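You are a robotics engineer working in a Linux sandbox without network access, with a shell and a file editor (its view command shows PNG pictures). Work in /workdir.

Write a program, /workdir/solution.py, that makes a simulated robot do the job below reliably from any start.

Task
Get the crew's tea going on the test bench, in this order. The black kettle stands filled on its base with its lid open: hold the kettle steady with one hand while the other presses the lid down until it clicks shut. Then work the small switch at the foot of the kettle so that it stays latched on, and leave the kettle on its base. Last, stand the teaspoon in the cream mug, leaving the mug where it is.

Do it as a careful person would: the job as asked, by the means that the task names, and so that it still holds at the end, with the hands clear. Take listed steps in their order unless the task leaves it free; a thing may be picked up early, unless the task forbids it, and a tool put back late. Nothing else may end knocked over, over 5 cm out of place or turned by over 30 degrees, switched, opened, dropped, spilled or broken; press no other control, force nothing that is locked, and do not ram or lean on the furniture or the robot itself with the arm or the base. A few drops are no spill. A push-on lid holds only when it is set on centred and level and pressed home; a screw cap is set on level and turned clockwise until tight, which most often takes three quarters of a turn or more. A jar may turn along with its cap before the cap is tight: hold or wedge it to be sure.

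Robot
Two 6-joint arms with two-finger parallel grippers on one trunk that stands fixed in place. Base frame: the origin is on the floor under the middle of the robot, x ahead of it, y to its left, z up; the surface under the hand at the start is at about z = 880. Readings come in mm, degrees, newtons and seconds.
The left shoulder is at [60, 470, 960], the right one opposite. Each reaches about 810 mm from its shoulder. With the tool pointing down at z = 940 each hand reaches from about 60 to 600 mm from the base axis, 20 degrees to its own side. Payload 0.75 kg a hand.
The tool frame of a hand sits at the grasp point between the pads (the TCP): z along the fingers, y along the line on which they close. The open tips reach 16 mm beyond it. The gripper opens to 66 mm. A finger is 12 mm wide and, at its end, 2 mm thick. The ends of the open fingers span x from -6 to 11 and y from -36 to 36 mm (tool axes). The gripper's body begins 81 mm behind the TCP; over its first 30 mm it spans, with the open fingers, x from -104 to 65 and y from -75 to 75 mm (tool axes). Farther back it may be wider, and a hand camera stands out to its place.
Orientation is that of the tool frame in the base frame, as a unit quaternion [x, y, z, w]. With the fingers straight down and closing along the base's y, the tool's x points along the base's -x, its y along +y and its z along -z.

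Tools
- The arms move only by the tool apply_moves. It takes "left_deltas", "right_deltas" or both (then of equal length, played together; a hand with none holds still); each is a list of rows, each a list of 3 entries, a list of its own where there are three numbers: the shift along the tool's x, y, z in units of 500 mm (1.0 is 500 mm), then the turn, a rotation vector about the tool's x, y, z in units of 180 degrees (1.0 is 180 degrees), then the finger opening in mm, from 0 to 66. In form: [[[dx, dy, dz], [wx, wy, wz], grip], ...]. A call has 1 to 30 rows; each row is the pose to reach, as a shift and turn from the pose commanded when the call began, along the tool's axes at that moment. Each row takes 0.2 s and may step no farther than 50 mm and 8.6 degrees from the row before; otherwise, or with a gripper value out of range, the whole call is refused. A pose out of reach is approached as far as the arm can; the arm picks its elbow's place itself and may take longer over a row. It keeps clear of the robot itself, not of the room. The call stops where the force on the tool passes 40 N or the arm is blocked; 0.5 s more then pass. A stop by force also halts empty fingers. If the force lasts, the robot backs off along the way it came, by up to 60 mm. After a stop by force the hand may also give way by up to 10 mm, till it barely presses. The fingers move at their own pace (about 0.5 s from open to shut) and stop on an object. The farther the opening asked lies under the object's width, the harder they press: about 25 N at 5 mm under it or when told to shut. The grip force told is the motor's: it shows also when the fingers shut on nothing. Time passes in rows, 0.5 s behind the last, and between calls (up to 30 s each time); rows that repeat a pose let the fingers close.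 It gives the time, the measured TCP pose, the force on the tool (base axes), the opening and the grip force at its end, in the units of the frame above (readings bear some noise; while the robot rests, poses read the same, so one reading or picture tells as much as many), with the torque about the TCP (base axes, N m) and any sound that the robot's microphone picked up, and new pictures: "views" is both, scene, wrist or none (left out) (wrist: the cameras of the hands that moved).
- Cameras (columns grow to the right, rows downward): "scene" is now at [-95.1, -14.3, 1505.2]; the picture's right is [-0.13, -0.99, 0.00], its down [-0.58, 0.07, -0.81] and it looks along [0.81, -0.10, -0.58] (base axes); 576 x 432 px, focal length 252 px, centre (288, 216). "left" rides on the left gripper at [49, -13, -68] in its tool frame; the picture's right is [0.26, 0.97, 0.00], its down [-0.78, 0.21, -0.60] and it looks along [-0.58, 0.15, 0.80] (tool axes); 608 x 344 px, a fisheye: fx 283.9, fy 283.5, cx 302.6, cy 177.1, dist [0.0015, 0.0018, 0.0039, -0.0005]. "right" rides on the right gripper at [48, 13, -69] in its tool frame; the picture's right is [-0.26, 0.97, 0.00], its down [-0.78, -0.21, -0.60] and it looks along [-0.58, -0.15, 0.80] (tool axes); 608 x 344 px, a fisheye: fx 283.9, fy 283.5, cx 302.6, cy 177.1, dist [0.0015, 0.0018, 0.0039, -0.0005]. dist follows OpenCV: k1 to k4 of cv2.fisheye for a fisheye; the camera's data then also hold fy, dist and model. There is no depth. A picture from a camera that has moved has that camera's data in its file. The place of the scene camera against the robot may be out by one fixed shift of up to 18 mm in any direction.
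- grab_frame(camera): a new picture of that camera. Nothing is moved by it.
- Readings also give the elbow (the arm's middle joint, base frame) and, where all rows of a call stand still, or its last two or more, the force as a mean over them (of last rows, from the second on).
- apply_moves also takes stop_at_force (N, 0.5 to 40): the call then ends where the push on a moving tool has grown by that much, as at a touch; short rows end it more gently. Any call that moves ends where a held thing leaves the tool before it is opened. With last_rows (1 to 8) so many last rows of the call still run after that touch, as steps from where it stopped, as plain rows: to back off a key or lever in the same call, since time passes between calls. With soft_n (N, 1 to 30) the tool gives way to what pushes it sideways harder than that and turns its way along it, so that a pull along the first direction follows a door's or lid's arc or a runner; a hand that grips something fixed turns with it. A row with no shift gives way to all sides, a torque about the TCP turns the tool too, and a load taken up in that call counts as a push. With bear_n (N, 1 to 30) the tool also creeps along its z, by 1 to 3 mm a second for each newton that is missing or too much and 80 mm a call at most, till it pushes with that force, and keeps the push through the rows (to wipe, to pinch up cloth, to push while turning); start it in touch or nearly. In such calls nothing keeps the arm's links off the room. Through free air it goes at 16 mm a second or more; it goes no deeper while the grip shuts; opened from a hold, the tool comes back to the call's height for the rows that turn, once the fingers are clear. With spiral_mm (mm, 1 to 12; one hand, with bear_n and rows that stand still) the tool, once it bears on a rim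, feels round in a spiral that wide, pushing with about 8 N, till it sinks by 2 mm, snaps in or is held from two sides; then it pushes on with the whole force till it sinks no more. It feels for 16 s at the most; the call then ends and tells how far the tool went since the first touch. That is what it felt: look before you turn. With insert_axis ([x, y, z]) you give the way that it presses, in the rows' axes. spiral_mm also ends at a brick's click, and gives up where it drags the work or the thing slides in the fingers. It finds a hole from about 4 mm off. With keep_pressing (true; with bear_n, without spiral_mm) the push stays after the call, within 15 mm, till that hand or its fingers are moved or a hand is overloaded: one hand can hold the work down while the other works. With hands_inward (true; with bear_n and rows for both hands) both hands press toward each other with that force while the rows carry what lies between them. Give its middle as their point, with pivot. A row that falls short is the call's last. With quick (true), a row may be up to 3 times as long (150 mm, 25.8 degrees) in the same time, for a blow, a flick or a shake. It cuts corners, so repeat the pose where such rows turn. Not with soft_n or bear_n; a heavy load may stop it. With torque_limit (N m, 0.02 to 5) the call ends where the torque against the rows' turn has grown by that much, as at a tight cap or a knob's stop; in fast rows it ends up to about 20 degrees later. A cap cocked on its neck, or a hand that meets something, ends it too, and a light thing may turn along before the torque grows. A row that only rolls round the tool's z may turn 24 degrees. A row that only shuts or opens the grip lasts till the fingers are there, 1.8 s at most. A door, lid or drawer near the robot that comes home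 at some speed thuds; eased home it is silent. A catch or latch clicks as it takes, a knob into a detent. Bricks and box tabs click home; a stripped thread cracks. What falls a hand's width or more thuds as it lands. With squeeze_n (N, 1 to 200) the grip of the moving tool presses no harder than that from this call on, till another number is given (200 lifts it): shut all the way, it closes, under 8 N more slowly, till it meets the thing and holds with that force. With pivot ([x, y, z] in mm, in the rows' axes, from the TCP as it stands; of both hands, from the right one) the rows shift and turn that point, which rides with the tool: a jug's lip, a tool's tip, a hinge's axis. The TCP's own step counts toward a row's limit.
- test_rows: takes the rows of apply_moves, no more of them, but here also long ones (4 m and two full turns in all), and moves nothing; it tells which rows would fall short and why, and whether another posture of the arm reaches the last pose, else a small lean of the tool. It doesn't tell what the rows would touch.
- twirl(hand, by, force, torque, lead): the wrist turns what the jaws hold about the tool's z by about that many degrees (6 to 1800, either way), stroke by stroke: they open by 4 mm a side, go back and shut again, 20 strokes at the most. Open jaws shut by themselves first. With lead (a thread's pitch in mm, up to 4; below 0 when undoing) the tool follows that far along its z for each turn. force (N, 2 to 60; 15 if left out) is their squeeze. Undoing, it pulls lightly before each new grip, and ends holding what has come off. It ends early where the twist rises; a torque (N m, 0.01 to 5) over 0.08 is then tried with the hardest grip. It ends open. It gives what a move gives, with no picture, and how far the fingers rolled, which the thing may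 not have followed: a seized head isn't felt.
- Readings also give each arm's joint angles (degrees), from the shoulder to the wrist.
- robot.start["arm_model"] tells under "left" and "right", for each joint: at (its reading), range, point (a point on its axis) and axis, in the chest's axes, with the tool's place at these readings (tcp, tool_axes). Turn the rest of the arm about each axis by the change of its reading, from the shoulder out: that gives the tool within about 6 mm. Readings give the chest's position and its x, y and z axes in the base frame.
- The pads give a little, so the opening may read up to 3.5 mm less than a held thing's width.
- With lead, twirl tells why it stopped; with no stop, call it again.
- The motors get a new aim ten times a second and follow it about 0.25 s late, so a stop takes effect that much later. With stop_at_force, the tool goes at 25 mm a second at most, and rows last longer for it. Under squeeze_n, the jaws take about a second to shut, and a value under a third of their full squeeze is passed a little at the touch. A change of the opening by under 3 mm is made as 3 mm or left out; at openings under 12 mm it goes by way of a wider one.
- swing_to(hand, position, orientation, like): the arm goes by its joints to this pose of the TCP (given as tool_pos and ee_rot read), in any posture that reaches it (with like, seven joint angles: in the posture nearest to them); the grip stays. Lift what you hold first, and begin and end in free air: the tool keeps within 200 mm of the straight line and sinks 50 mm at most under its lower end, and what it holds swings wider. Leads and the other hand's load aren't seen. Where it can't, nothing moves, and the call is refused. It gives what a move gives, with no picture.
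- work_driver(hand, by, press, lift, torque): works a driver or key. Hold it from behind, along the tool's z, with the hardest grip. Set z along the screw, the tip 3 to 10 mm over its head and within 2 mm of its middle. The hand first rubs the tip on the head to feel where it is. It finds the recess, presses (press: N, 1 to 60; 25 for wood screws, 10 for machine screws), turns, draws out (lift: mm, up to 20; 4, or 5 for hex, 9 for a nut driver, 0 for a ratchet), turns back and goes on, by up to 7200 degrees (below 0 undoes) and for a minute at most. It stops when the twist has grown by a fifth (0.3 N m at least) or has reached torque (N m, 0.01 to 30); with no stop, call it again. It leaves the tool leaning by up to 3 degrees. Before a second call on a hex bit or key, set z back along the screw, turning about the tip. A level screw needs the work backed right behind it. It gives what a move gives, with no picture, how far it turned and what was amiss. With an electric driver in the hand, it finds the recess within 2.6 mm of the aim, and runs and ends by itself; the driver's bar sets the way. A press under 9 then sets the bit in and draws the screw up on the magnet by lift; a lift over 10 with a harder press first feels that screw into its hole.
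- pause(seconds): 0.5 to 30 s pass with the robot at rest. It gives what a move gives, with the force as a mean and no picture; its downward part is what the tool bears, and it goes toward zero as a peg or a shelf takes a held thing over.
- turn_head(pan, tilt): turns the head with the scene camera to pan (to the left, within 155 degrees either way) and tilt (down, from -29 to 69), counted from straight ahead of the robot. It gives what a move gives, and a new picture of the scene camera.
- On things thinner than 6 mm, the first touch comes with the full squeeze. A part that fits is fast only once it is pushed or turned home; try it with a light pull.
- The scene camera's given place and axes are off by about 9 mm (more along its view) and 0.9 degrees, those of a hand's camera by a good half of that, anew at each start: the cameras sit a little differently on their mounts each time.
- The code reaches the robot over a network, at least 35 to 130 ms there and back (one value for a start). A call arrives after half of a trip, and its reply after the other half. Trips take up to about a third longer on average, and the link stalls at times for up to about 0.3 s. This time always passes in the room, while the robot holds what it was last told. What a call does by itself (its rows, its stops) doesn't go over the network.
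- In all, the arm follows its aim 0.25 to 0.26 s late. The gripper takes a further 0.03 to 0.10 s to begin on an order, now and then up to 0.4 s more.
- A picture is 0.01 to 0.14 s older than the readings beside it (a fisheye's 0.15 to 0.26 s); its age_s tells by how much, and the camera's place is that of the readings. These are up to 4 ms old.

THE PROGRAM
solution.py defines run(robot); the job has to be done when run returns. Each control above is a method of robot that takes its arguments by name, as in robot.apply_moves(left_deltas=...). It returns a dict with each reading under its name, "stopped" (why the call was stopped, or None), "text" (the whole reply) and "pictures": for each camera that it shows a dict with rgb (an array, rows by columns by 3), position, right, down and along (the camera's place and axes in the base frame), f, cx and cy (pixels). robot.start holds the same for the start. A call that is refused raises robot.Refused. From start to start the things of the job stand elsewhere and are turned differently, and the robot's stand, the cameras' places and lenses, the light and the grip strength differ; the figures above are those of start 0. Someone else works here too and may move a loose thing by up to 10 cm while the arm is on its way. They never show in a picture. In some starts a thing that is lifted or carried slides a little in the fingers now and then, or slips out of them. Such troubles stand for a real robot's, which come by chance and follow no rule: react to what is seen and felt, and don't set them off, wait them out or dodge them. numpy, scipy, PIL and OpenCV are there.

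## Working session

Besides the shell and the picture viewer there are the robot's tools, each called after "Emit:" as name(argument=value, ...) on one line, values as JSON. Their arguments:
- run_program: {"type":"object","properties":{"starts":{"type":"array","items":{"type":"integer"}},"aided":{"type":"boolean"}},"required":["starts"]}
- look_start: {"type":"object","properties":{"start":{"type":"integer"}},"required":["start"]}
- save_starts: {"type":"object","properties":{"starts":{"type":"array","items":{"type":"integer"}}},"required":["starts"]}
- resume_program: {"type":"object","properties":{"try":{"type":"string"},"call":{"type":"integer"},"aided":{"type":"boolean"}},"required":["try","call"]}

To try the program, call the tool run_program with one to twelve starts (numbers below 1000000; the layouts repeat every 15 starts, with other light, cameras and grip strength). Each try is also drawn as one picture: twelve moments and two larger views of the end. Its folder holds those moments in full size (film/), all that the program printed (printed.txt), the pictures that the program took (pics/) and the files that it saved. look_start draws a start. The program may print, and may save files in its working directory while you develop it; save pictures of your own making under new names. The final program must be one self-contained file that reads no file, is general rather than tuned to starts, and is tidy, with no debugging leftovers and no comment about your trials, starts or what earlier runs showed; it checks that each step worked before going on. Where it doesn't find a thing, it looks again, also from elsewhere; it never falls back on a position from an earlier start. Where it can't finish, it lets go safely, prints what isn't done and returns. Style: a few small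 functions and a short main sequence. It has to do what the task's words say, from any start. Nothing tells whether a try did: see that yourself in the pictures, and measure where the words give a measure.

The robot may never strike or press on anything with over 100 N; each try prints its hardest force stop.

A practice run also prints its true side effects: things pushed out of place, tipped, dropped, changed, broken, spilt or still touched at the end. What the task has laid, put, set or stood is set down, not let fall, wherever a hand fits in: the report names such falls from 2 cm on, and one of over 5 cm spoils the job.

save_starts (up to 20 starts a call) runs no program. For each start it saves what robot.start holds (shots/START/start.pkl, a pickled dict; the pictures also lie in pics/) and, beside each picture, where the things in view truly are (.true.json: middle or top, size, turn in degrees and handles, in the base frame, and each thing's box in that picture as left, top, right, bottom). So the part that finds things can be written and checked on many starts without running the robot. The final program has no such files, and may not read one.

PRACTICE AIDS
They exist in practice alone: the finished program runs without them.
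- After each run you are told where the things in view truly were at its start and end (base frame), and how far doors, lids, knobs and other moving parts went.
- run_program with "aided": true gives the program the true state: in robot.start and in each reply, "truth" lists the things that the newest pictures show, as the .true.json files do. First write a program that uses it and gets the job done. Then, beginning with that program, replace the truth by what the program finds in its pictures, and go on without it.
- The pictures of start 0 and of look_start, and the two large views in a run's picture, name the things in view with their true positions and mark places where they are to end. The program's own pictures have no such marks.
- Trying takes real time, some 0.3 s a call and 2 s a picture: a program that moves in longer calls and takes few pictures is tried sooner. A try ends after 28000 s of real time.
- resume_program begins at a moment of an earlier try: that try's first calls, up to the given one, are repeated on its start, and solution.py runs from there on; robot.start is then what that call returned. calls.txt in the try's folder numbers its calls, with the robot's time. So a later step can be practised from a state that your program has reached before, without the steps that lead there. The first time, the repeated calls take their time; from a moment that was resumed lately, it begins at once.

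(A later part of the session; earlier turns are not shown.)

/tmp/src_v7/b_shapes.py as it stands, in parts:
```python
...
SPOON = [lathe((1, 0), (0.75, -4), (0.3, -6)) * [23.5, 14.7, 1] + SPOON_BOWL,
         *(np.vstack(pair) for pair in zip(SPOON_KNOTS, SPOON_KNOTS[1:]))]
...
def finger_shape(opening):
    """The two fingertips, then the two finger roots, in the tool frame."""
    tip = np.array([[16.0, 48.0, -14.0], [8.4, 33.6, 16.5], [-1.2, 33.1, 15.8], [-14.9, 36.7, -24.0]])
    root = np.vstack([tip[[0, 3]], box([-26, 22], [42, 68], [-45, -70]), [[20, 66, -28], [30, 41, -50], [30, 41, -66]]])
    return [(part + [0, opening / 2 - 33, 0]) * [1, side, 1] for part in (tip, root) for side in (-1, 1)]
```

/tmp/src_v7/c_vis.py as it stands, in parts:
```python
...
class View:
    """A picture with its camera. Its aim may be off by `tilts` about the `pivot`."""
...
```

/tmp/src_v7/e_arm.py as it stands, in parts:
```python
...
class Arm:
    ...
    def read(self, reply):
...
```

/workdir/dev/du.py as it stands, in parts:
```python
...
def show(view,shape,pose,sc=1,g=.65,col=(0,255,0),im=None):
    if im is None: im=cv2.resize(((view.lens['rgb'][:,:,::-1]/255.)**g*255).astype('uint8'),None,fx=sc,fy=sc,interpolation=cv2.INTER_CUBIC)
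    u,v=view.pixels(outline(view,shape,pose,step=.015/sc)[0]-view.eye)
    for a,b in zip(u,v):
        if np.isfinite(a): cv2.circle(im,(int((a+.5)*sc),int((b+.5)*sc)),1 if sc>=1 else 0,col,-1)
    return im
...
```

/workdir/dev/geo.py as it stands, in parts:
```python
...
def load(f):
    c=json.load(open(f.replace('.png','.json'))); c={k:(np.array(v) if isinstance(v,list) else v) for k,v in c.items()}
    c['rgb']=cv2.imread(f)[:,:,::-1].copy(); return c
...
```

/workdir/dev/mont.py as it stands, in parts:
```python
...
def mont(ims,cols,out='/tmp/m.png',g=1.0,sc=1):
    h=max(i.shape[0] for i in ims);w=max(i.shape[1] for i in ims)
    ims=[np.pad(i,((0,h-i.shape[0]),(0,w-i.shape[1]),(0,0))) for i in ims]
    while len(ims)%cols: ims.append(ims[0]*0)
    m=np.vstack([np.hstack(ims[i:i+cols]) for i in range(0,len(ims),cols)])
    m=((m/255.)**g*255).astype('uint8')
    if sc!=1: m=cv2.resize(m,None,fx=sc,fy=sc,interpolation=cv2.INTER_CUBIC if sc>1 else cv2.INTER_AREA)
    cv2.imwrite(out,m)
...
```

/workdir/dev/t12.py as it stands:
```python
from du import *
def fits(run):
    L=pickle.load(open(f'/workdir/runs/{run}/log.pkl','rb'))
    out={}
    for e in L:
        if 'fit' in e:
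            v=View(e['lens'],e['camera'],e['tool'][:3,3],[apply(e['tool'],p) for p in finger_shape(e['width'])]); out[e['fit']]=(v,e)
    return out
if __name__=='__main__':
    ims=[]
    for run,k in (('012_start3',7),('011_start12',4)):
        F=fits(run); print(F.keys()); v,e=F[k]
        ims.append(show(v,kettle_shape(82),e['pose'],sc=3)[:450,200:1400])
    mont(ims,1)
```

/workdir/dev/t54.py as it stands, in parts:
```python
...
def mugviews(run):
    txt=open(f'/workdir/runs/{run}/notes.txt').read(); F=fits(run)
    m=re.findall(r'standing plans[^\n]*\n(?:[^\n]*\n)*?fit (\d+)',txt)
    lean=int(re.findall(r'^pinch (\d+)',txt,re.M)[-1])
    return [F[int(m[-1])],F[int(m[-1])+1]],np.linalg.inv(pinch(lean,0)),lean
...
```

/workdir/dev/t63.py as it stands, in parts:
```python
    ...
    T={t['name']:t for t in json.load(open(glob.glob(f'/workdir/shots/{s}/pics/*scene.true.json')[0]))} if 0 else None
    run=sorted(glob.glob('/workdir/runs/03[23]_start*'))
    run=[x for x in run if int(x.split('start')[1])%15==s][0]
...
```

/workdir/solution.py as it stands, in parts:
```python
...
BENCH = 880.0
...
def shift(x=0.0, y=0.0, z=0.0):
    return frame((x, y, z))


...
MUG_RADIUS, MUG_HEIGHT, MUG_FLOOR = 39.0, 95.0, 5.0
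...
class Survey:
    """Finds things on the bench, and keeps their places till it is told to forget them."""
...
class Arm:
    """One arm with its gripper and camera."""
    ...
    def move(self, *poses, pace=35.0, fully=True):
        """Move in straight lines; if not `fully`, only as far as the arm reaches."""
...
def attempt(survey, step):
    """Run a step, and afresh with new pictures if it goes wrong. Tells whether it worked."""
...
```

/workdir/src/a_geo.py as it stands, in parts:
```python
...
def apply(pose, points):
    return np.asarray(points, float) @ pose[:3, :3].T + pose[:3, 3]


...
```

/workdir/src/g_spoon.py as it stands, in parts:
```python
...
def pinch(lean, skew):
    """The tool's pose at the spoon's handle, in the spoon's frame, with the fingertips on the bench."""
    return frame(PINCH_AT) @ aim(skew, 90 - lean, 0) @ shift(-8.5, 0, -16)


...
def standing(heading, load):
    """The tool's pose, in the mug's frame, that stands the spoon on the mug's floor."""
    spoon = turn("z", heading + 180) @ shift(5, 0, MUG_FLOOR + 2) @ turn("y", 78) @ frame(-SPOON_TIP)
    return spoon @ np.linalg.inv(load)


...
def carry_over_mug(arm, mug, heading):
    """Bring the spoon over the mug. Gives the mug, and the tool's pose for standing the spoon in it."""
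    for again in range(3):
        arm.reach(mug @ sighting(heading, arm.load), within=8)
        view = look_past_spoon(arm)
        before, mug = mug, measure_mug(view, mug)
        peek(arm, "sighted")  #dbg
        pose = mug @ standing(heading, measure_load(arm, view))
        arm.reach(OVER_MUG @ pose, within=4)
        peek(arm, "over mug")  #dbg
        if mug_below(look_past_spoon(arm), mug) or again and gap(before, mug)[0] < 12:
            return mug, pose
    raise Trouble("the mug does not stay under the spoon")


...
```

```bash
cd /workdir/dev; cat > t65.py <<'EOF'
from t12 import *
import glob
def sighted(run):
    L=pickle.load(open(f'/workdir/runs/{run}/log.pkl','rb')); N=open(f'/workdir/runs/{run}/notes.txt').read().split('\n')
    i=[k for k,l in enumerate(N) if l.startswith('load')][-1]
    k=int([l for l in N[:i] if l.startswith('fit')][-1].split()[1]); lean=int([l for l in N if l.startswith('pinch')][-1].split()[1])
    e=[e for e in L if e.get('fit')==k][0]
    v=View(e['lens'],e['camera'],e['tool'][:3,3],[apply(e['tool'],p) for p in finger_shape(e['width'])])
    return v,e,np.linalg.inv(pinch(lean,0)),N[i]
if __name__=='__main__':
    ims=[]
    for d in sorted(glob.glob('/workdir/runs/03[23]_start*'))+sorted(glob.glob('/workdir/runs/042_start*')):
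        run=d.split('/')[-1]; v,e,load,txt=sighted(run); v.hiders=[]
        im=show(v,SPOON[:1],e['tool']@load,sc=2)[200:688,570:780].copy()
        cv2.putText(im,run[9:]+txt[4:],(2,16),0,.55,(0,0,255),2); ims.append(im)
    mont(ims,8,sc=.9)
EOF
python3 t65.py
```

```text
(no output)
```

View /tmp/m.png

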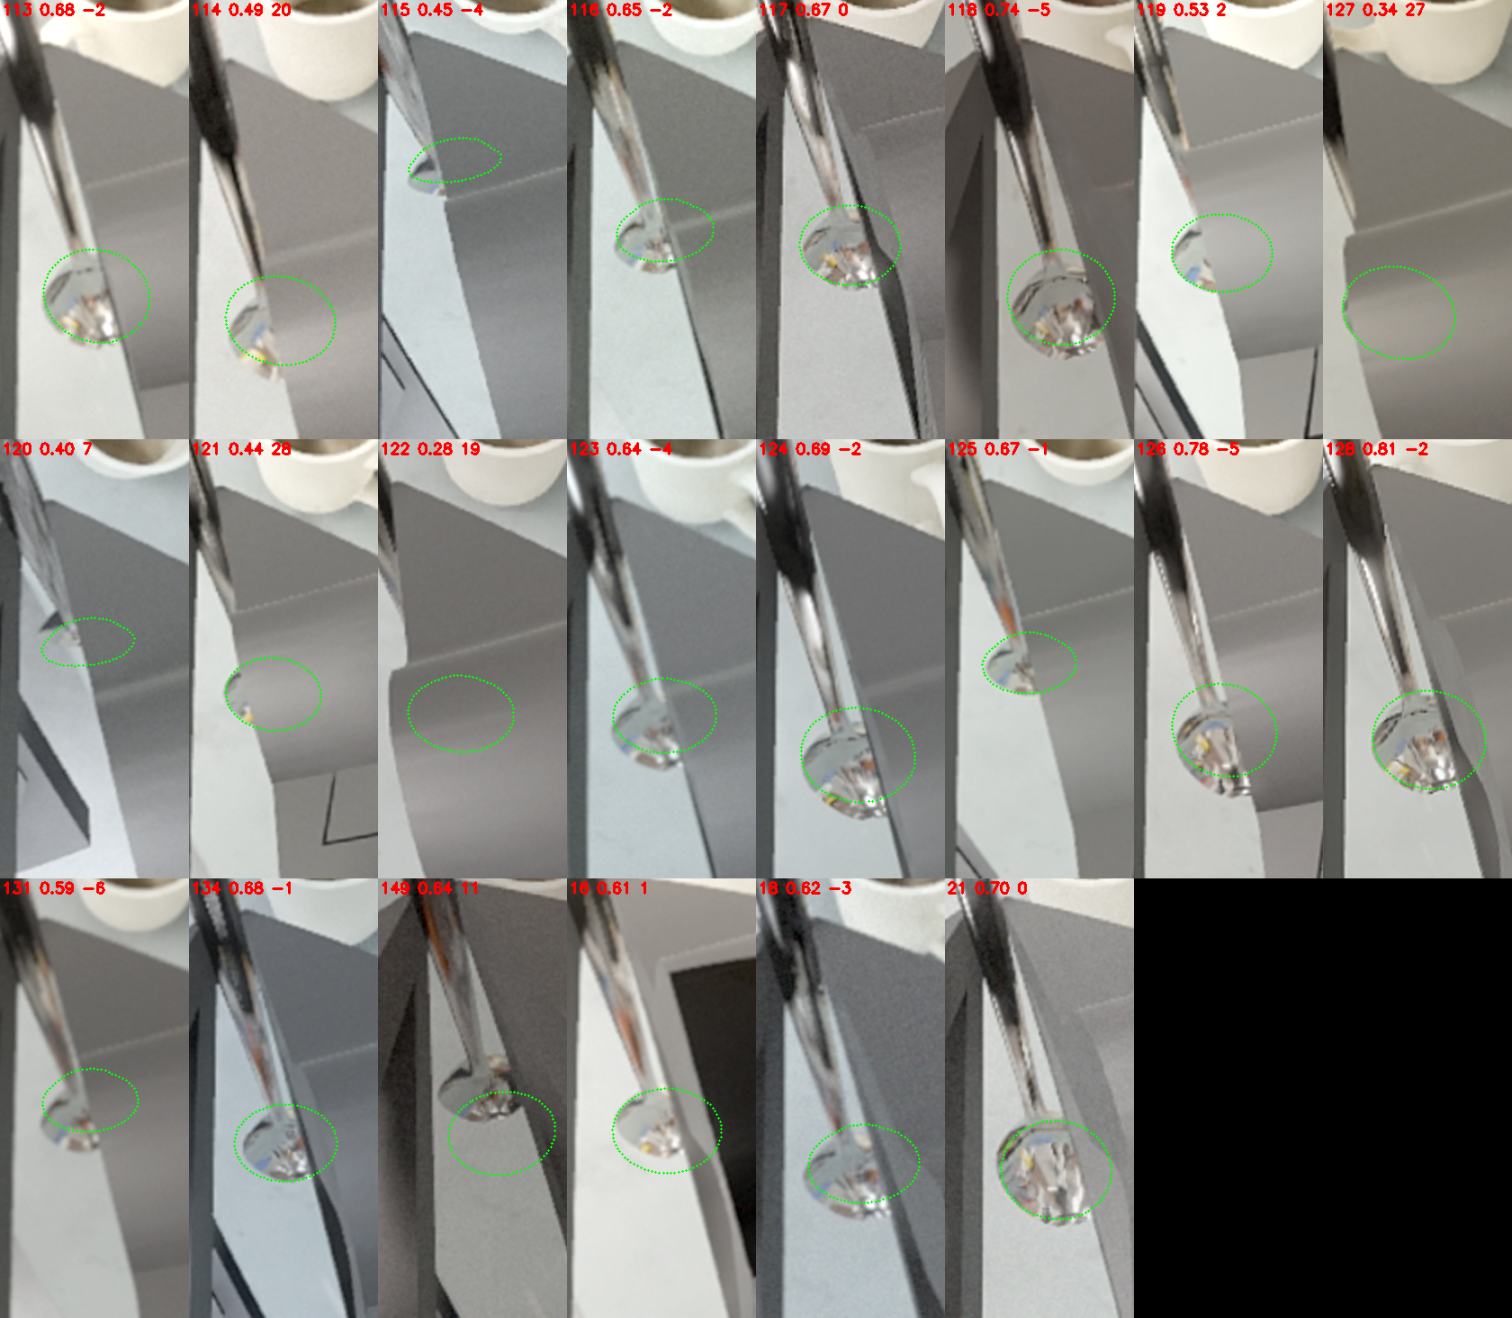

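```bash
cd /workdir; python3 - <<'EOF'
p='src/g_spoon.py'
s=open(p).read()
s=s.replace("shift(5, 0, MUG_FLOOR + 2) @ turn","shift(10, 0, MUG_FLOOR + 4) @ turn")
s=s.replace('''        pose = mug @ standing(heading, measure_load(arm, view))
''','''        off_bench = mug[2, 3] - BENCH  # partly true for this hand, and partly a trick of its camera's lean
        pose = shift(z=-off_bench / 2) @ mug @ standing(heading, measure_load(arm, view))
''')
open(p,'w').write(s)
EOF
cat > dev/swung.py <<'EOF'

def _run(robot):
    now = robot.start
    robot.start = pickle.load(open("/workdir/shots/149/start.pkl", "rb"))
    left, right = Arm(robot, "left"), Arm(robot, "right")
    r = robot.pause(seconds=0.5)
    left.read(r); right.read(r)
    right.opening = 0
    right.load = np.linalg.inv(pinch(10, 0)); right.taken_from = right.joints
    right.move(shift(z=75) @ right.pose, pace=20)
    survey = Survey(robot, left, right)
    survey.places = {"kettle": shift(372, 100, BENCH), "mug": shift(365, -290, BENCH)}
    print(attempt(stand_spoon, survey, right))
_ml = measure_load
def measure_load(arm, view):
    _ml(arm, view)
    return arm.load
EOF
dev/build.sh peek; cat dev/swung.py >> solution.py
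```

```text
1088 solution.py
```

Emit:
resume_program(try="043_start149", call=81, aided=true)

```text
start 149: the program ran to its end; ended at 161 s after 20 calls; force stops 0; side effects: none; picture: runs/045_start149/film.png
truly, at the start (base frame, mm): kettle middle [370.0, 69.0, 994.0], turned -90.0 degrees; kettle lid middle [371.0, 47.0, 1152.0], turned to 81.7 degrees (shut 0.0, open 82.0); kettle switch middle [273.0, 45.0, 918.0], turned to 0.0 degrees (shut 0.0, open 14.0); teaspoon middle [386.0, -124.0, 887.0], turned 92.0 degrees; mug middle [365.0, -278.0, 927.0], turned 69.0 degrees; heat gun trigger middle [528.0, 444.0, 907.0], slid to -0.0 (shut 0.0, open 4.0); heat gun middle [549.0, 414.0, 908.0], turned -90.0 degrees; lid middle [610.0, -630.0, 1023.0], turned -90.0 degrees; chain link middle [564.0, -431.0, 890.0], turned to 0.0 degrees (shut -50.0, open 50.0); chain link middle [567.0, -415.0, 890.0], turned to -0.0 degrees (shut -50.0, open 50.0); chain offcut middle [572.0, -392.0, 890.0], turned -101.0 degrees; chain link middle [576.0, -369.0, 890.0], turned to -0.0 degrees (shut -50.0, open 50.0); piston middle [510.0, 700.0, 902.0], turned -90.0 degrees; brake fluid bottle middle [610.0, -630.0, 954.0], turned -90.0 degrees; tool battery pack middle [580.0, 290.0, 911.0], turned -86.0 degrees; fairing fastener middle [540.0, -264.0, 886.0], turned -62.0 degrees
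truly, at the end (base frame, mm): kettle middle [372.0, 69.0, 994.0], turned -91.0 degrees; kettle lid middle [373.0, 97.0, 1095.0], turned to -0.0 degrees (shut 0.0, open 82.0); kettle switch middle [275.0, 48.0, 909.0], turned to 14.0 degrees (shut 0.0, open 14.0); teaspoon middle [369.0, -281.0, 949.0], turned -122.0 degrees; mug middle [365.0, -278.0, 927.0], turned 69.0 degrees; chain link middle [564.0, -431.0, 890.0], turned to 0.0 degrees (shut -50.0, open 50.0); chain offcut middle [572.0, -392.0, 890.0], turned -101.0 degrees; heat gun trigger middle [528.0, 444.0, 907.0], slid to -0.0 (shut 0.0, open 4.0); chain link middle [576.0, -369.0, 890.0], turned to -0.0 degrees (shut -50.0, open 50.0); heat gun middle [549.0, 414.0, 908.0], turned -90.0 degrees; lid middle [610.0, -630.0, 1023.0], turned -90.0 degrees; fairing fastener middle [540.0, -264.0, 886.0], turned -62.0 degrees; brake fluid bottle middle [610.0, -630.0, 954.0], turned -90.0 degrees; chain offcut middle [639.0, -392.0, 890.0], turned -81.0 degrees; chain link middle [635.0, -369.0, 890.0], turned to 0.0 degrees (shut -50.0, open 50.0); chain link middle [645.0, -431.0, 890.0], turned to -0.0 degrees (shut -50.0, open 50.0)
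truly, parts that move: kettle lid turns from 0 (shut) to 82 (open) degrees: 81.7 at the start, -0 to 81.7 on the way, -0 at the end; kettle switch turns from 0 (shut) to 14 (open) degrees: 0 at the start, 0 to 14 on the way, 14 at the end; heat gun trigger slides from 0 (shut) to 4 (open) mm: -0 at the start, -0 to -0 on the way, -0 at the end; chain link turns from -50 (shut) to 50 (open) degrees: 0 at the start, 0 to 0 on the way, 0 at the end; chain link turns from -50 (shut) to 50 (open) degrees: -0 at the start, -0 to -0 on the way, -0 at the end; chain link turns from -50 (shut) to 50 (open) degrees: -0 at the start, -0 to -0 on the way, -0 at the end; gauge power switch turns from 0 (shut) to 90 (open) degrees: 0 at the start, 0 to 0 on the way, 0 at the end; chain link turns from -50 (shut) to 50 (open) degrees: 0 at the start, 0 to 0 on the way, 0 at the end
True
```

```bash
cd /workdir; ls; ls src dev; cat dev/build.sh; wc -l src/*.py
```

```text
__pycache__
dev
pics
runs
shots
solution.py
src
start0
summ.py
dev:
build.sh
du.py
dv.py
e1.py
e2.py
e3.py
e4.py
e5.py
e6.py
e7.py
fault.py
fing.pkl
fing.py
fr.py
geo.py
hooks.py
kfit.pkl
kin.py
kinlib.py
kmodel.py
kviews.pkl
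lib0.py
mont.py
nn.sh
o1.py
o2.py
r1.py
ref49.pkl
ref56.pkl
rep.py
swung.py
t1.py
t10.py
t11.py
t12.py
t13.py
t14.py
t15.py
t16.py
t17.py
t18.py
t19.py
t2.py
t20.py
t21.py
t22.py
t23.py
t24.py
t25.py
t26.py
t27.py
t28.py
t29.py
t3.py
t30.py
t31.py
t32.py
t33.py
t34.py
t35.py
t36.py
t37.py
t38.py
t39.py
t4.py
t40.py
t41.py
t42.py
t43.py
t44.py
t45.py
t46.py
t47.py
t48.py
t49.py
t5.py
t50.py
t51.py
t52.py
t53.py
t54.py
t55.py
t56.py
t57.py
t58.py
t59.py
t6.py
t60.py
t61.py
t62.py
t63.py
t64.py
t65.py
t7.py
t8.py
t9.py
tmp.py
vis.py

src:
a_geo.py
b_shapes.py
c_vis.py
d_find.py
e_arm.py
f_kettle.py
g_spoon.py
z_main.py
#!/bin/bash
# build.sh [final|peek|...]
cd /workdir
if [ "$1" = final ]; then cat src/*.py | grep -v '#dbg' > solution.py
else cat src/*.py dev/hooks.py > solution.py; [ "$1" = peek ] && echo "PEEK = True" >> solution.py; fi
python3 -m py_compile solution.py && wc -l solution.py
   88 src/a_geo.py
   42 src/b_shapes.py
  147 src/c_vis.py
  136 src/d_find.py
  156 src/e_arm.py
  128 src/f_kettle.py
  299 src/g_spoon.py
   48 src/z_main.py
 1044 total
```

```bash
cd /workdir; dev/build.sh final; sed -n 1,420p solution.py
```

```text
1007 solution.py
"""Shut the kettle's lid, switch the kettle on and stand the teaspoon in the mug.

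Units are mm and degrees; poses are 4x4 matrices in the base frame. The fingers lie some way from
where the motors read them, so each thing is measured again by the hand's own camera as it nears.
"""
import cv2
import numpy as np
from scipy.ndimage import map_coordinates, maximum_filter
from scipy.optimize import least_squares
from scipy.spatial.transform import Rotation as Rot

BENCH = 880.0
UP = np.array([0.0, 0.0, 1.0])


class Trouble(Exception):
    """A step could not be carried out."""


class NotFound(Trouble):
    """A thing shows in none of the views."""


# ---------------------------------------------------------------- geometry

def unit(v):
    return v / (np.linalg.norm(v, axis=-1, keepdims=True) + 1e-12)


def frame(position=(0, 0, 0), rotation=np.eye(3)):
    pose = np.eye(4)
    pose[:3, :3], pose[:3, 3] = rotation, position
    return pose


def shift(x=0.0, y=0.0, z=0.0):
    return frame((x, y, z))


def turn(axis, degrees):
    return frame(rotation=Rot.from_euler(axis, degrees, degrees=True).as_matrix())


def aim(heading, dip, roll):
    """Tool pointing to `heading` and `dip` below level; at roll 0 its camera is underneath."""
    return turn("z", heading) @ turn("y", dip + 90) @ turn("z", roll)


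def apply(pose, points):
    return np.asarray(points, float) @ pose[:3, :3].T + pose[:3, 3]


def heading_of(pose):
    return np.degrees(np.arctan2(pose[1, 0], pose[0, 0]))


def levelled(pose, point=(0, 0, 0)):
    """The pose set upright about one of its own points."""
    return frame(apply(pose, point)) @ turn("z", heading_of(pose)) @ frame(-np.array(point))


def gap(a, b):
    """Distance and angle between two poses."""
    return np.linalg.norm(a[:3, 3] - b[:3, 3]), np.degrees(Rot.from_matrix(a[:3, :3].T @ b[:3, :3]).magnitude())


def between(a, b, part):
    spin = Rot.from_matrix(a[:3, :3].T @ b[:3, :3]).as_rotvec()
    return frame(a[:3, 3] + part * (b - a)[:3, 3], a[:3, :3] @ Rot.from_rotvec(part * spin).as_matrix())


def best_of(scored):
    return max(scored, key=lambda pair: pair[1])


def ring(radius, z, y=0.0, n=48):
    a = np.linspace(0, 2 * np.pi, n, endpoint=False)
    return np.c_[radius * np.cos(a), y + radius * np.sin(a), np.full(n, z)]


def lathe(*profile, y=0.0):
    return np.vstack([ring(radius, z, y) for radius, z in profile])


def box(xs, ys, zs):
    return np.array([[x, y, z] for x in xs for y in ys for z in zs], float)


# ---------------------------------------------------------------- shapes, as lists of convex parts

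BALL = np.vstack([ring(np.cos(a), np.sin(a), n=16) for a in np.radians(range(-80, 81, 20))])

# The kettle's frame is on the bench under its axis, with the handle toward -y.
KETTLE_BODY = [lathe((89.5, 0), (89.5, 25)), lathe((78.3, 24), (70.1, 118), (58.4, 212))]
HANDLE_LINE = [(-55, 194), (-97, 197), (-115, 190), (-123, 171), (-127, 86), (-119, 68), (-100, 60), (-68, 60)]
HANDLE_GRIP = np.array([0.0, -124.0, 160.0])
SWITCH = turn("z", 210)
SWITCH_TOP = np.array([116.0, 0.0, 41.0])
HINGE = shift(0, -62, 215)
LID_OPEN = 82.0
KNOB = np.array([0.0, 75.0, 22.5])

MUG_RADIUS, MUG_HEIGHT, MUG_FLOOR = 39.0, 95.0, 5.0
MUG = [lathe((MUG_RADIUS - 3, 0), (MUG_RADIUS, 5), (MUG_RADIUS, MUG_HEIGHT))]

# The spoon's frame is on the bench under its middle, with the bowl toward +x.
SPOON_KNOTS = [BALL * [4, half_width, 1.1] + [x, 0, z] for x, z, half_width in
               ((-66, 1.2, 4.3), (-50, 1.5, 4.2), (-15, 7.3, 3.7), (14, 10.6, 2.8), (26, 6, 2.8))]
SPOON_BOWL, SPOON_TIP, SPOON_END = np.array([46.5, 0.0, 6.0]), np.array([70.0, 0.0, 6.0]), -70.0
SPOON = [lathe((1, 0), (0.75, -4), (0.3, -6)) * [23.5, 14.7, 1] + SPOON_BOWL,
         *(np.vstack(pair) for pair in zip(SPOON_KNOTS, SPOON_KNOTS[1:]))]


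def kettle_shape(lid_angle):
    spout = np.array([[0, 80.6, 212], [25, 54, 212], [-25, 54, 212], [0, 60, 170]])
    handle = [np.vstack([11 * BALL + [0, *a], 11 * BALL + [0, *b]]) for a, b in zip(HANDLE_LINE, HANDLE_LINE[1:])]
    switch = [box([97.6, 127.3], [-12.8, 12.8], [38.8, 41.2]), box([70, 100], [-7, 7], [35, 41])]
    dome = np.minimum(lathe((58, -0.4), (58, 2.2), (46.3, 5.2), (34.7, 7.6), (5, 11.5), y=62.6), [99, 104, 99])
    skirt = np.minimum(lathe((51.4, -7), (51.4, 0.6), y=62.6), [99, 102, 99])
    lid = [apply(HINGE @ turn("x", lid_angle), part) for part in (dome, skirt, BALL * [12, 12, 5.8] + KNOB)]
    return [*KETTLE_BODY, spout, *handle, *(apply(SWITCH, part) for part in switch), *lid]


def finger_shape(opening):
    """The two fingertips, then the two finger roots, in the tool frame."""
    tip = np.array([[16.0, 48.0, -14.0], [8.4, 33.6, 16.5], [-1.2, 33.1, 15.8], [-14.9, 36.7, -24.0]])
    root = np.vstack([tip[[0, 3]], box([-26, 22], [42, 68], [-45, -70]), [[20, 66, -28], [30, 41, -50], [30, 41, -66]]])
    return [(part + [0, opening / 2 - 33, 0]) * [1, side, 1] for part in (tip, root) for side in (-1, 1)]


# ---------------------------------------------------------------- fitting shapes to pictures

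class View:
    """A picture with its camera. Its aim may be off by `tilts` about the `pivot`."""

    def __init__(self, picture, offset=(0, 0, 0), pivot=None, hiders=()):
        self.lens = picture
        self.axes = Rot.from_matrix(np.c_[picture["right"], picture["down"], picture["along"]]).as_matrix()
        self.eye = picture["position"] + self.axes @ offset
        self.pivot, self.tilts = (self.eye, [0.3] * 3) if pivot is None else (pivot, [3] * 3)
        self.hiders = hiders
        self.f = picture["f"]
        self.colour = np.log(picture["rgb"].astype(np.float32) + 12)
        self.light = cv2.GaussianBlur(self.colour.max(2), (0, 0), 0.8)
        warmth = cv2.GaussianBlur(self.colour[..., 0] - self.colour[..., 2], (0, 0), 1.0)
        self.not_cream = 2 * abs(warmth - np.median(warmth) - 0.14) - self.light

    def pixels(self, rays):
        x, y, z = np.moveaxis(rays @ self.axes, -1, 0)
        lens = self.lens
        if "dist" in lens:
            r = np.hypot(x, y) + 1e-9
            t = np.arctan2(r, z)
            scale = np.where(t < 1.03, t * np.polyval([*lens["dist"][::-1], 1], t * t) / r, np.nan)
        else:
            scale = 1 / np.where(z > 0, z, np.nan)
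        return lens["cx"] + self.f * x * scale, lens["cy"] + lens.get("fy", self.f) * y * scale

    def sample(self, image, rays):
        u, v = self.pixels(rays)
        return map_coordinates(image, np.nan_to_num([v, u], nan=-9), order=1, cval=np.nan)

    def contrast(self, image, rays, normals, width):
        """How much the image rises across an outline, from `width` pixels inside to as many outside."""
        across = normals * width / self.f
        return np.nan_to_num(self.sample(image, rays + across) - self.sample(image, rays - across))

    def edges(self, image, rays, normals, reach):
        """Offset and height of the best rising edge within `reach` pixels of each outline point."""
        offsets = np.arange(-reach - 1, reach + 1.1, 0.5) / self.f
        line = self.sample(image, rays[:, None] + offsets[:, None] * normals[:, None])
        rise, offsets = line[:, 4:] - line[:, :-4], offsets[2:-2]
        seen = np.isfinite(rise[:, len(offsets) // 2])
        rise = np.nan_to_num(rise)
        best = (rise * (1 - 0.5 * (offsets / offsets[-1]) ** 2)).argmax(1)
        return offsets[best], rise[np.arange(len(best)), best], seen


def cone(rays):
    """Corner rays and outward wall normals of the cone of sight around a convex part."""
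    axis = unit(unit(rays).mean(0))
    side = unit(np.cross(axis, [0.31, 0.53, 0.79]))
    flat = rays @ np.c_[side, np.cross(axis, side)] / np.maximum(rays @ axis, 1)[:, None]
    corners = rays[cv2.convexHull(flat.astype(np.float32), returnPoints=False).ravel()]
    walls = unit(np.cross(corners, np.roll(corners, -1, 0)))
    return corners, -walls * np.sign(walls @ axis)[:, None]


def outline(view, shape, pose, step=0.015):
    """Points and outward normals along the visible silhouette of a shape."""
    cones = [cone(apply(pose, part) - view.eye) for part in shape]
    covers = [(walls, -0.001) for _, walls in cones] + [(cone(part - view.eye)[1], 0.02) for part in view.hiders]
    points, normals = [], []
    for i, (corners, walls) in enumerate(cones):
        ends = np.roll(corners, -1, 0)
        run = np.r_[0, np.cumsum(np.linalg.norm(unit(ends) - unit(corners), axis=1))]
        at = np.interp(np.arange(step / 2, run[-1], step), run, np.arange(len(run)))
        k = at.astype(int)
        rays = corners[k] + (at - k)[:, None] * (ends - corners)[k]
        free = np.ones(len(k), bool)
        for cover, margin in covers[:i] + covers[i + 1:]:
            free &= (unit(rays) @ cover.T).max(1) > margin
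        points.append(view.eye + rays[free])
        normals.append(walls[k][free])
    return np.vstack(points), np.vstack(normals)


def nudged(pose, change, pivot):
    """A pose after a shift (3 numbers), a turn about its own z (1) and a tilt about the pivot (3)."""
    tilt = frame(pivot, Rot.from_rotvec(np.radians(change[4:])).as_matrix()) @ frame(-pivot)
    return tilt @ frame(change[:3]) @ pose @ turn("z", change[3])


def refine(view, image, shape, guess, spread, change):
    """Pull the outline onto the edges near it. Gives the change, and which points in sight match."""
    for reach in (12, 8, 5, 3, 2):
        pose = nudged(guess, change, view.pivot)
        points, normals = outline(view, shape, pose)
        offsets, rise, seen = view.edges(image, unit(points - view.eye), normals, reach)
        own = apply(np.linalg.inv(pose), points)
        weight = np.clip(rise / 0.12, 0, 1) * seen

        def misfit(c):
            rays = unit(apply(nudged(guess, c, view.pivot), own) - view.eye)
            off = (np.sum(rays * normals, 1) - offsets) * view.f / max(reach / 4, 0.7)
            return np.r_[0.5 * weight * np.sign(off) * np.sqrt(np.log1p(off ** 2)), c / spread]

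        change = least_squares(misfit, change, x_scale=spread, max_nfev=12).x
    return change, ((weight > 0.5) & (abs(offsets) * view.f <= 1.5))[seen]


def rough_shifts(view, image, shape, pose, search, count):
    """The shifts across the line of sight, by up to `search` pixels, that lay the outline best on edges."""
    points, normals = outline(view, shape, pose, step=0.025)
    if len(points) < 12:
        return []
    rays, middle = unit(points - view.eye), points.mean(0) - view.eye
    side = unit(np.cross(middle, view.axes[:, 0]))
    grid = np.arange(-search, search + 1, 3) / view.f
    spins = np.stack(np.meshgrid(grid, grid), -1) @ [side, unit(np.cross(middle, side))]
    rise = view.contrast(image, rays + np.cross(spins[:, :, None], rays), normals, 4)
    score = np.clip(rise / 0.36, -0.3, 1).sum(-1)
    return [np.r_[np.cross(spins[peak], middle), 0, 0, 0, 0] for peak in peaks(score, count)]


def fit(view, image, shape, guess, spread, search, tries=3, rounds=1):
    """Pose of a shape that is dark in `image`, near a guess, and the share of its outline that matches.

    Each further round starts from the best result so far, jolted by about the spread.
    """
    spread, change = np.array(spread, float), np.zeros(7)
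    results = [(change, np.zeros(0))]
    for jolt in [0, *np.random.default_rng(0).normal(0, spread, (rounds - 1, 7))]:
        for move in rough_shifts(view, image, shape, nudged(guess, change + jolt, view.pivot), search, tries):
            results.append(refine(view, image, shape, guess, spread, change + jolt + move))
        change, matches = max(results, key=lambda r: r[1].sum() - np.sum((r[0] / spread) ** 2))
    return nudged(guess, change, view.pivot), matches.sum() / max(len(matches), 20)


def peaks(score, count):
    tops = [tuple(at) for at in np.argwhere(score == maximum_filter(score, 5))]
    return sorted(tops, key=lambda at: -score[at])[:count]


def camera_offset(picture, tool):
    """Where a hand camera really sits, along its own axes, as told by the open fingertips."""
    fingers = finger_shape(66)
    roots = [apply(tool, root + [0, 0, 7]) for root in fingers[2:]]

    def improved(offset, search):
        view = View(picture, offset, hiders=roots)
        seen, match = fit(view, view.light / 3, fingers[:2], tool, [6, 6, 6, 0.01, 0.01, 0.01, 0.01], search, 2)
        return offset + view.axes.T @ (tool - seen)[:3, 3], match

    return best_of(improved(improved([0, 0, depth], 48)[0], 3) for depth in range(-15, 16, 5))[0]


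# ---------------------------------------------------------------- finding the things

def upright_place(view, image, shape):
    """The place on the bench, within the arms' range, that best matches a round upright shape."""
    spins = Rot.from_euler("z", np.arange(-75, 110, 0.6)[:, None], degrees=True).as_matrix()
    places, scores = [], []
    for distance in range(130, 1000, 8):
        rays_to = np.array([distance, 0, BENCH - view.eye[2]])
        points, normals = outline(view, shape, frame(view.eye + rays_to))
        rise = view.contrast(image, unit(points - view.eye) @ spins.swapaxes(1, 2), normals @ spins.swapaxes(1, 2), 2)
        place = view.eye + spins @ rays_to
        within = (abs(place[:, 0] - 430) < 270) & (abs(place[:, 1]) < 600)
        places.append(place)
        scores.append(np.clip(rise / 0.45, -1, 1).mean(1) * within)
    i, j = peaks(np.array(scores), 1)[0]
    return places[i][j]


def spot_kettle(view, lid_angle):
    shape, spread = kettle_shape(lid_angle), [15, 15, 5, 15, *view.tilts]
    place = upright_place(view, view.light, KETTLE_BODY)
    guesses = [frame(place) @ turn("z", yaw) for yaw in (0, -25, 25, -50, 50)]
    return best_of(fit(view, view.light, shape, guess, spread, 6, 1) for guess in guesses)


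def spot_mug(view):
    place = upright_place(view, view.not_cream, MUG)
    return fit(view, view.not_cream, MUG, frame(place), [15, 15, 5, 0.01, *view.tilts], 3, 1)


def spoon_stencils(heading, cell):
    """Masks of the bowl, the handle and the bare bench around them, as seen from above."""
    grid = np.arange(-90, 90.1, cell)
    x, y = np.moveaxis(np.stack(np.meshgrid(grid, grid, indexing="ij"), -1) @ turn("z", heading)[:2, :2], -1, 0)

    def bowl(grow):
        return np.hypot((x - 47) / (23 + grow), y / (14.5 + grow)) < 1

    def handle(grow):
        return (abs(x + 23) < 47 + grow) & (abs(y) < 2.6 + grow)

    around = (bowl(13) | handle(13)) & ~(bowl(5) | handle(6))
    return [mask / np.float32(mask.sum()) for mask in (bowl(-1), handle(0), around)]


def against_ground(colour, size):
    """Brightness, redness and yellowness of a picture, and their medians over patches of some size."""
    red, green, blue = np.moveaxis(colour, -1, 0)
    layers = np.nan_to_num(np.dstack([(red + green + blue) / 3 - 4, 6 * (red - green), 3 * (green - blue)]))
    return layers, (cv2.medianBlur(np.clip(layers * 64 + 128.5, 0, 255).astype(np.uint8), size) - 128.0) / 64


def not_metal(view):
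    """An image in which bright metal on the bench is dark."""
    layers, ground = against_ground(cv2.GaussianBlur(view.colour, (0, 0), 0.7), 61)
    marks = abs(layers - ground)[..., 0] / 0.3 + np.maximum(layers - ground, 0)[..., 1] / 0.4
    marks = cv2.morphologyEx(np.minimum(marks, 1), cv2.MORPH_CLOSE, np.ones((3, 3)))
    return -0.5 * cv2.GaussianBlur(marks, (0, 0), 0.7)


def metal_marks(view, places):
    """For a grid of places: how much each looks like bright metal, and how much unlike bare bench."""
    colour = np.dstack([view.sample(view.colour[..., k], places - view.eye) for k in range(3)])
    seen = np.isfinite(colour[..., 0])
    layers, ground = against_ground(colour, 31)
    marks = np.clip(abs(layers - ground)[..., 0] / 0.2, 0, 1) + np.clip((layers - ground)[..., 1] / 0.3, -0.5, 1)
    plain = seen & (layers[..., 0] > 0.3) & (cv2.blur(abs(marks), (15, 15)) < 0.4)
    off = layers - (np.median(ground[plain], 0) if plain.any() else 9)
    off[..., 0] = np.maximum(off[..., 0], off[..., 0] / 2)  # what is darker may be a shadow
    foreign = np.clip(np.linalg.norm(off, axis=2) / 0.3 - 1, 0, 1)
    return np.float32(marks / 2 * seen), np.float32(np.maximum(foreign, 0.5 * ~seen))


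def spot_spoon(view, middle=(430, 0), half=(290, 620), cell=2.0):
    """The spoon's pose (x toward its bowl) within a rectangle on the bench, and how well it matches."""
    xs, ys = (np.arange(m - h, m + h, cell) for m, h in zip(middle, half))
    places = np.stack(np.meshgrid(xs, ys, [BENCH + 7], indexing="ij"), -1)[:, :, 0]
    marks, foreign = metal_marks(view, places)
    best = (frame(), -1.0)
    for heading in range(0, 360, 4):
        masks = spoon_stencils(heading, cell)
        bowl, handle, around = (cv2.filter2D(a, -1, b) for a, b in zip((marks, marks, abs(marks) + foreign), masks))
        score = (np.minimum(bowl, 2.5 * handle) + np.minimum(bowl, handle)) / 2 - around
        at = np.unravel_index(score.argmax(), score.shape)
        if score[at] > best[1]:
            best = (frame(places[at] - 7 * UP) @ turn("z", heading), score[at])
    return best


class Survey:
    """Finds things on the bench, and keeps their places till it is told to forget them."""

    HEAD_WAYS = [(-8, 46), (-30, 52), (20, 52), (-8, 64)]
    HAND_WAYS = [(60, -10), (30, 0), (60, -32)]
    SPOTTERS = {"open kettle": (lambda view: spot_kettle(view, LID_OPEN), 0.7),
                "kettle": (lambda view: spot_kettle(view, 0), 0.7),
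                "mug": (spot_mug, 0.78),
                "spoon": (spot_spoon, 0.5)}

    def __init__(self, robot, left, right):
        self.robot, self.left, self.right, self.places = robot, left, right, {}

    def clear_view(self):
        self.left.go_home()
        self.right.go_home()

    def views(self):
        """Pictures by the head, with the arms out of its sight, then by the right hand from the side."""
        self.clear_view()
        for pan, tilt in self.HEAD_WAYS:
            yield View(self.robot.turn_head(pan=pan, tilt=tilt)["pictures"]["scene"])
        for swing, tip in self.HAND_WAYS:
            self.right.follow([self.right.home + [swing, 0, 0, 0, tip, 0]])
            view = self.right.look()
            view.hiders = []
            self.right.follow([self.right.home])
            yield view

    def search(self, name):
        spot, enough = self.SPOTTERS[name]
        for view in self.views():
            pose, match = spot(view)
            if match >= enough:
                return shift(*pose[:2, 3], BENCH) @ turn("z", heading_of(pose))
        raise NotFound(f"the {name} was not found")

    def find(self, name):
        if name not in self.places:
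            self.places[name] = self.search(name)
        return self.places[name]

    def forget(self):
        self.places.clear()


# ---------------------------------------------------------------- the arms

JOINTS = [0, 1, 3, 4, 5, 6]  # the readings that belong to real joints
FRICTION = np.array([0.1, 0.8, 0.45, 0.15, 0.2, 0.15])  # degrees by which each joint trails its command
SAG = np.array([0.0, -0.9, -0.15, 0.0, 0.0, 0.0])  # degrees that make up for the arm's weight
RISE = np.array([0.0, -10.0, -4.0, 0.0, 14.0, 0.0])  # degrees that lift the hand
OPEN, EMPTY = 66.0, 0.7  # finger openings
```

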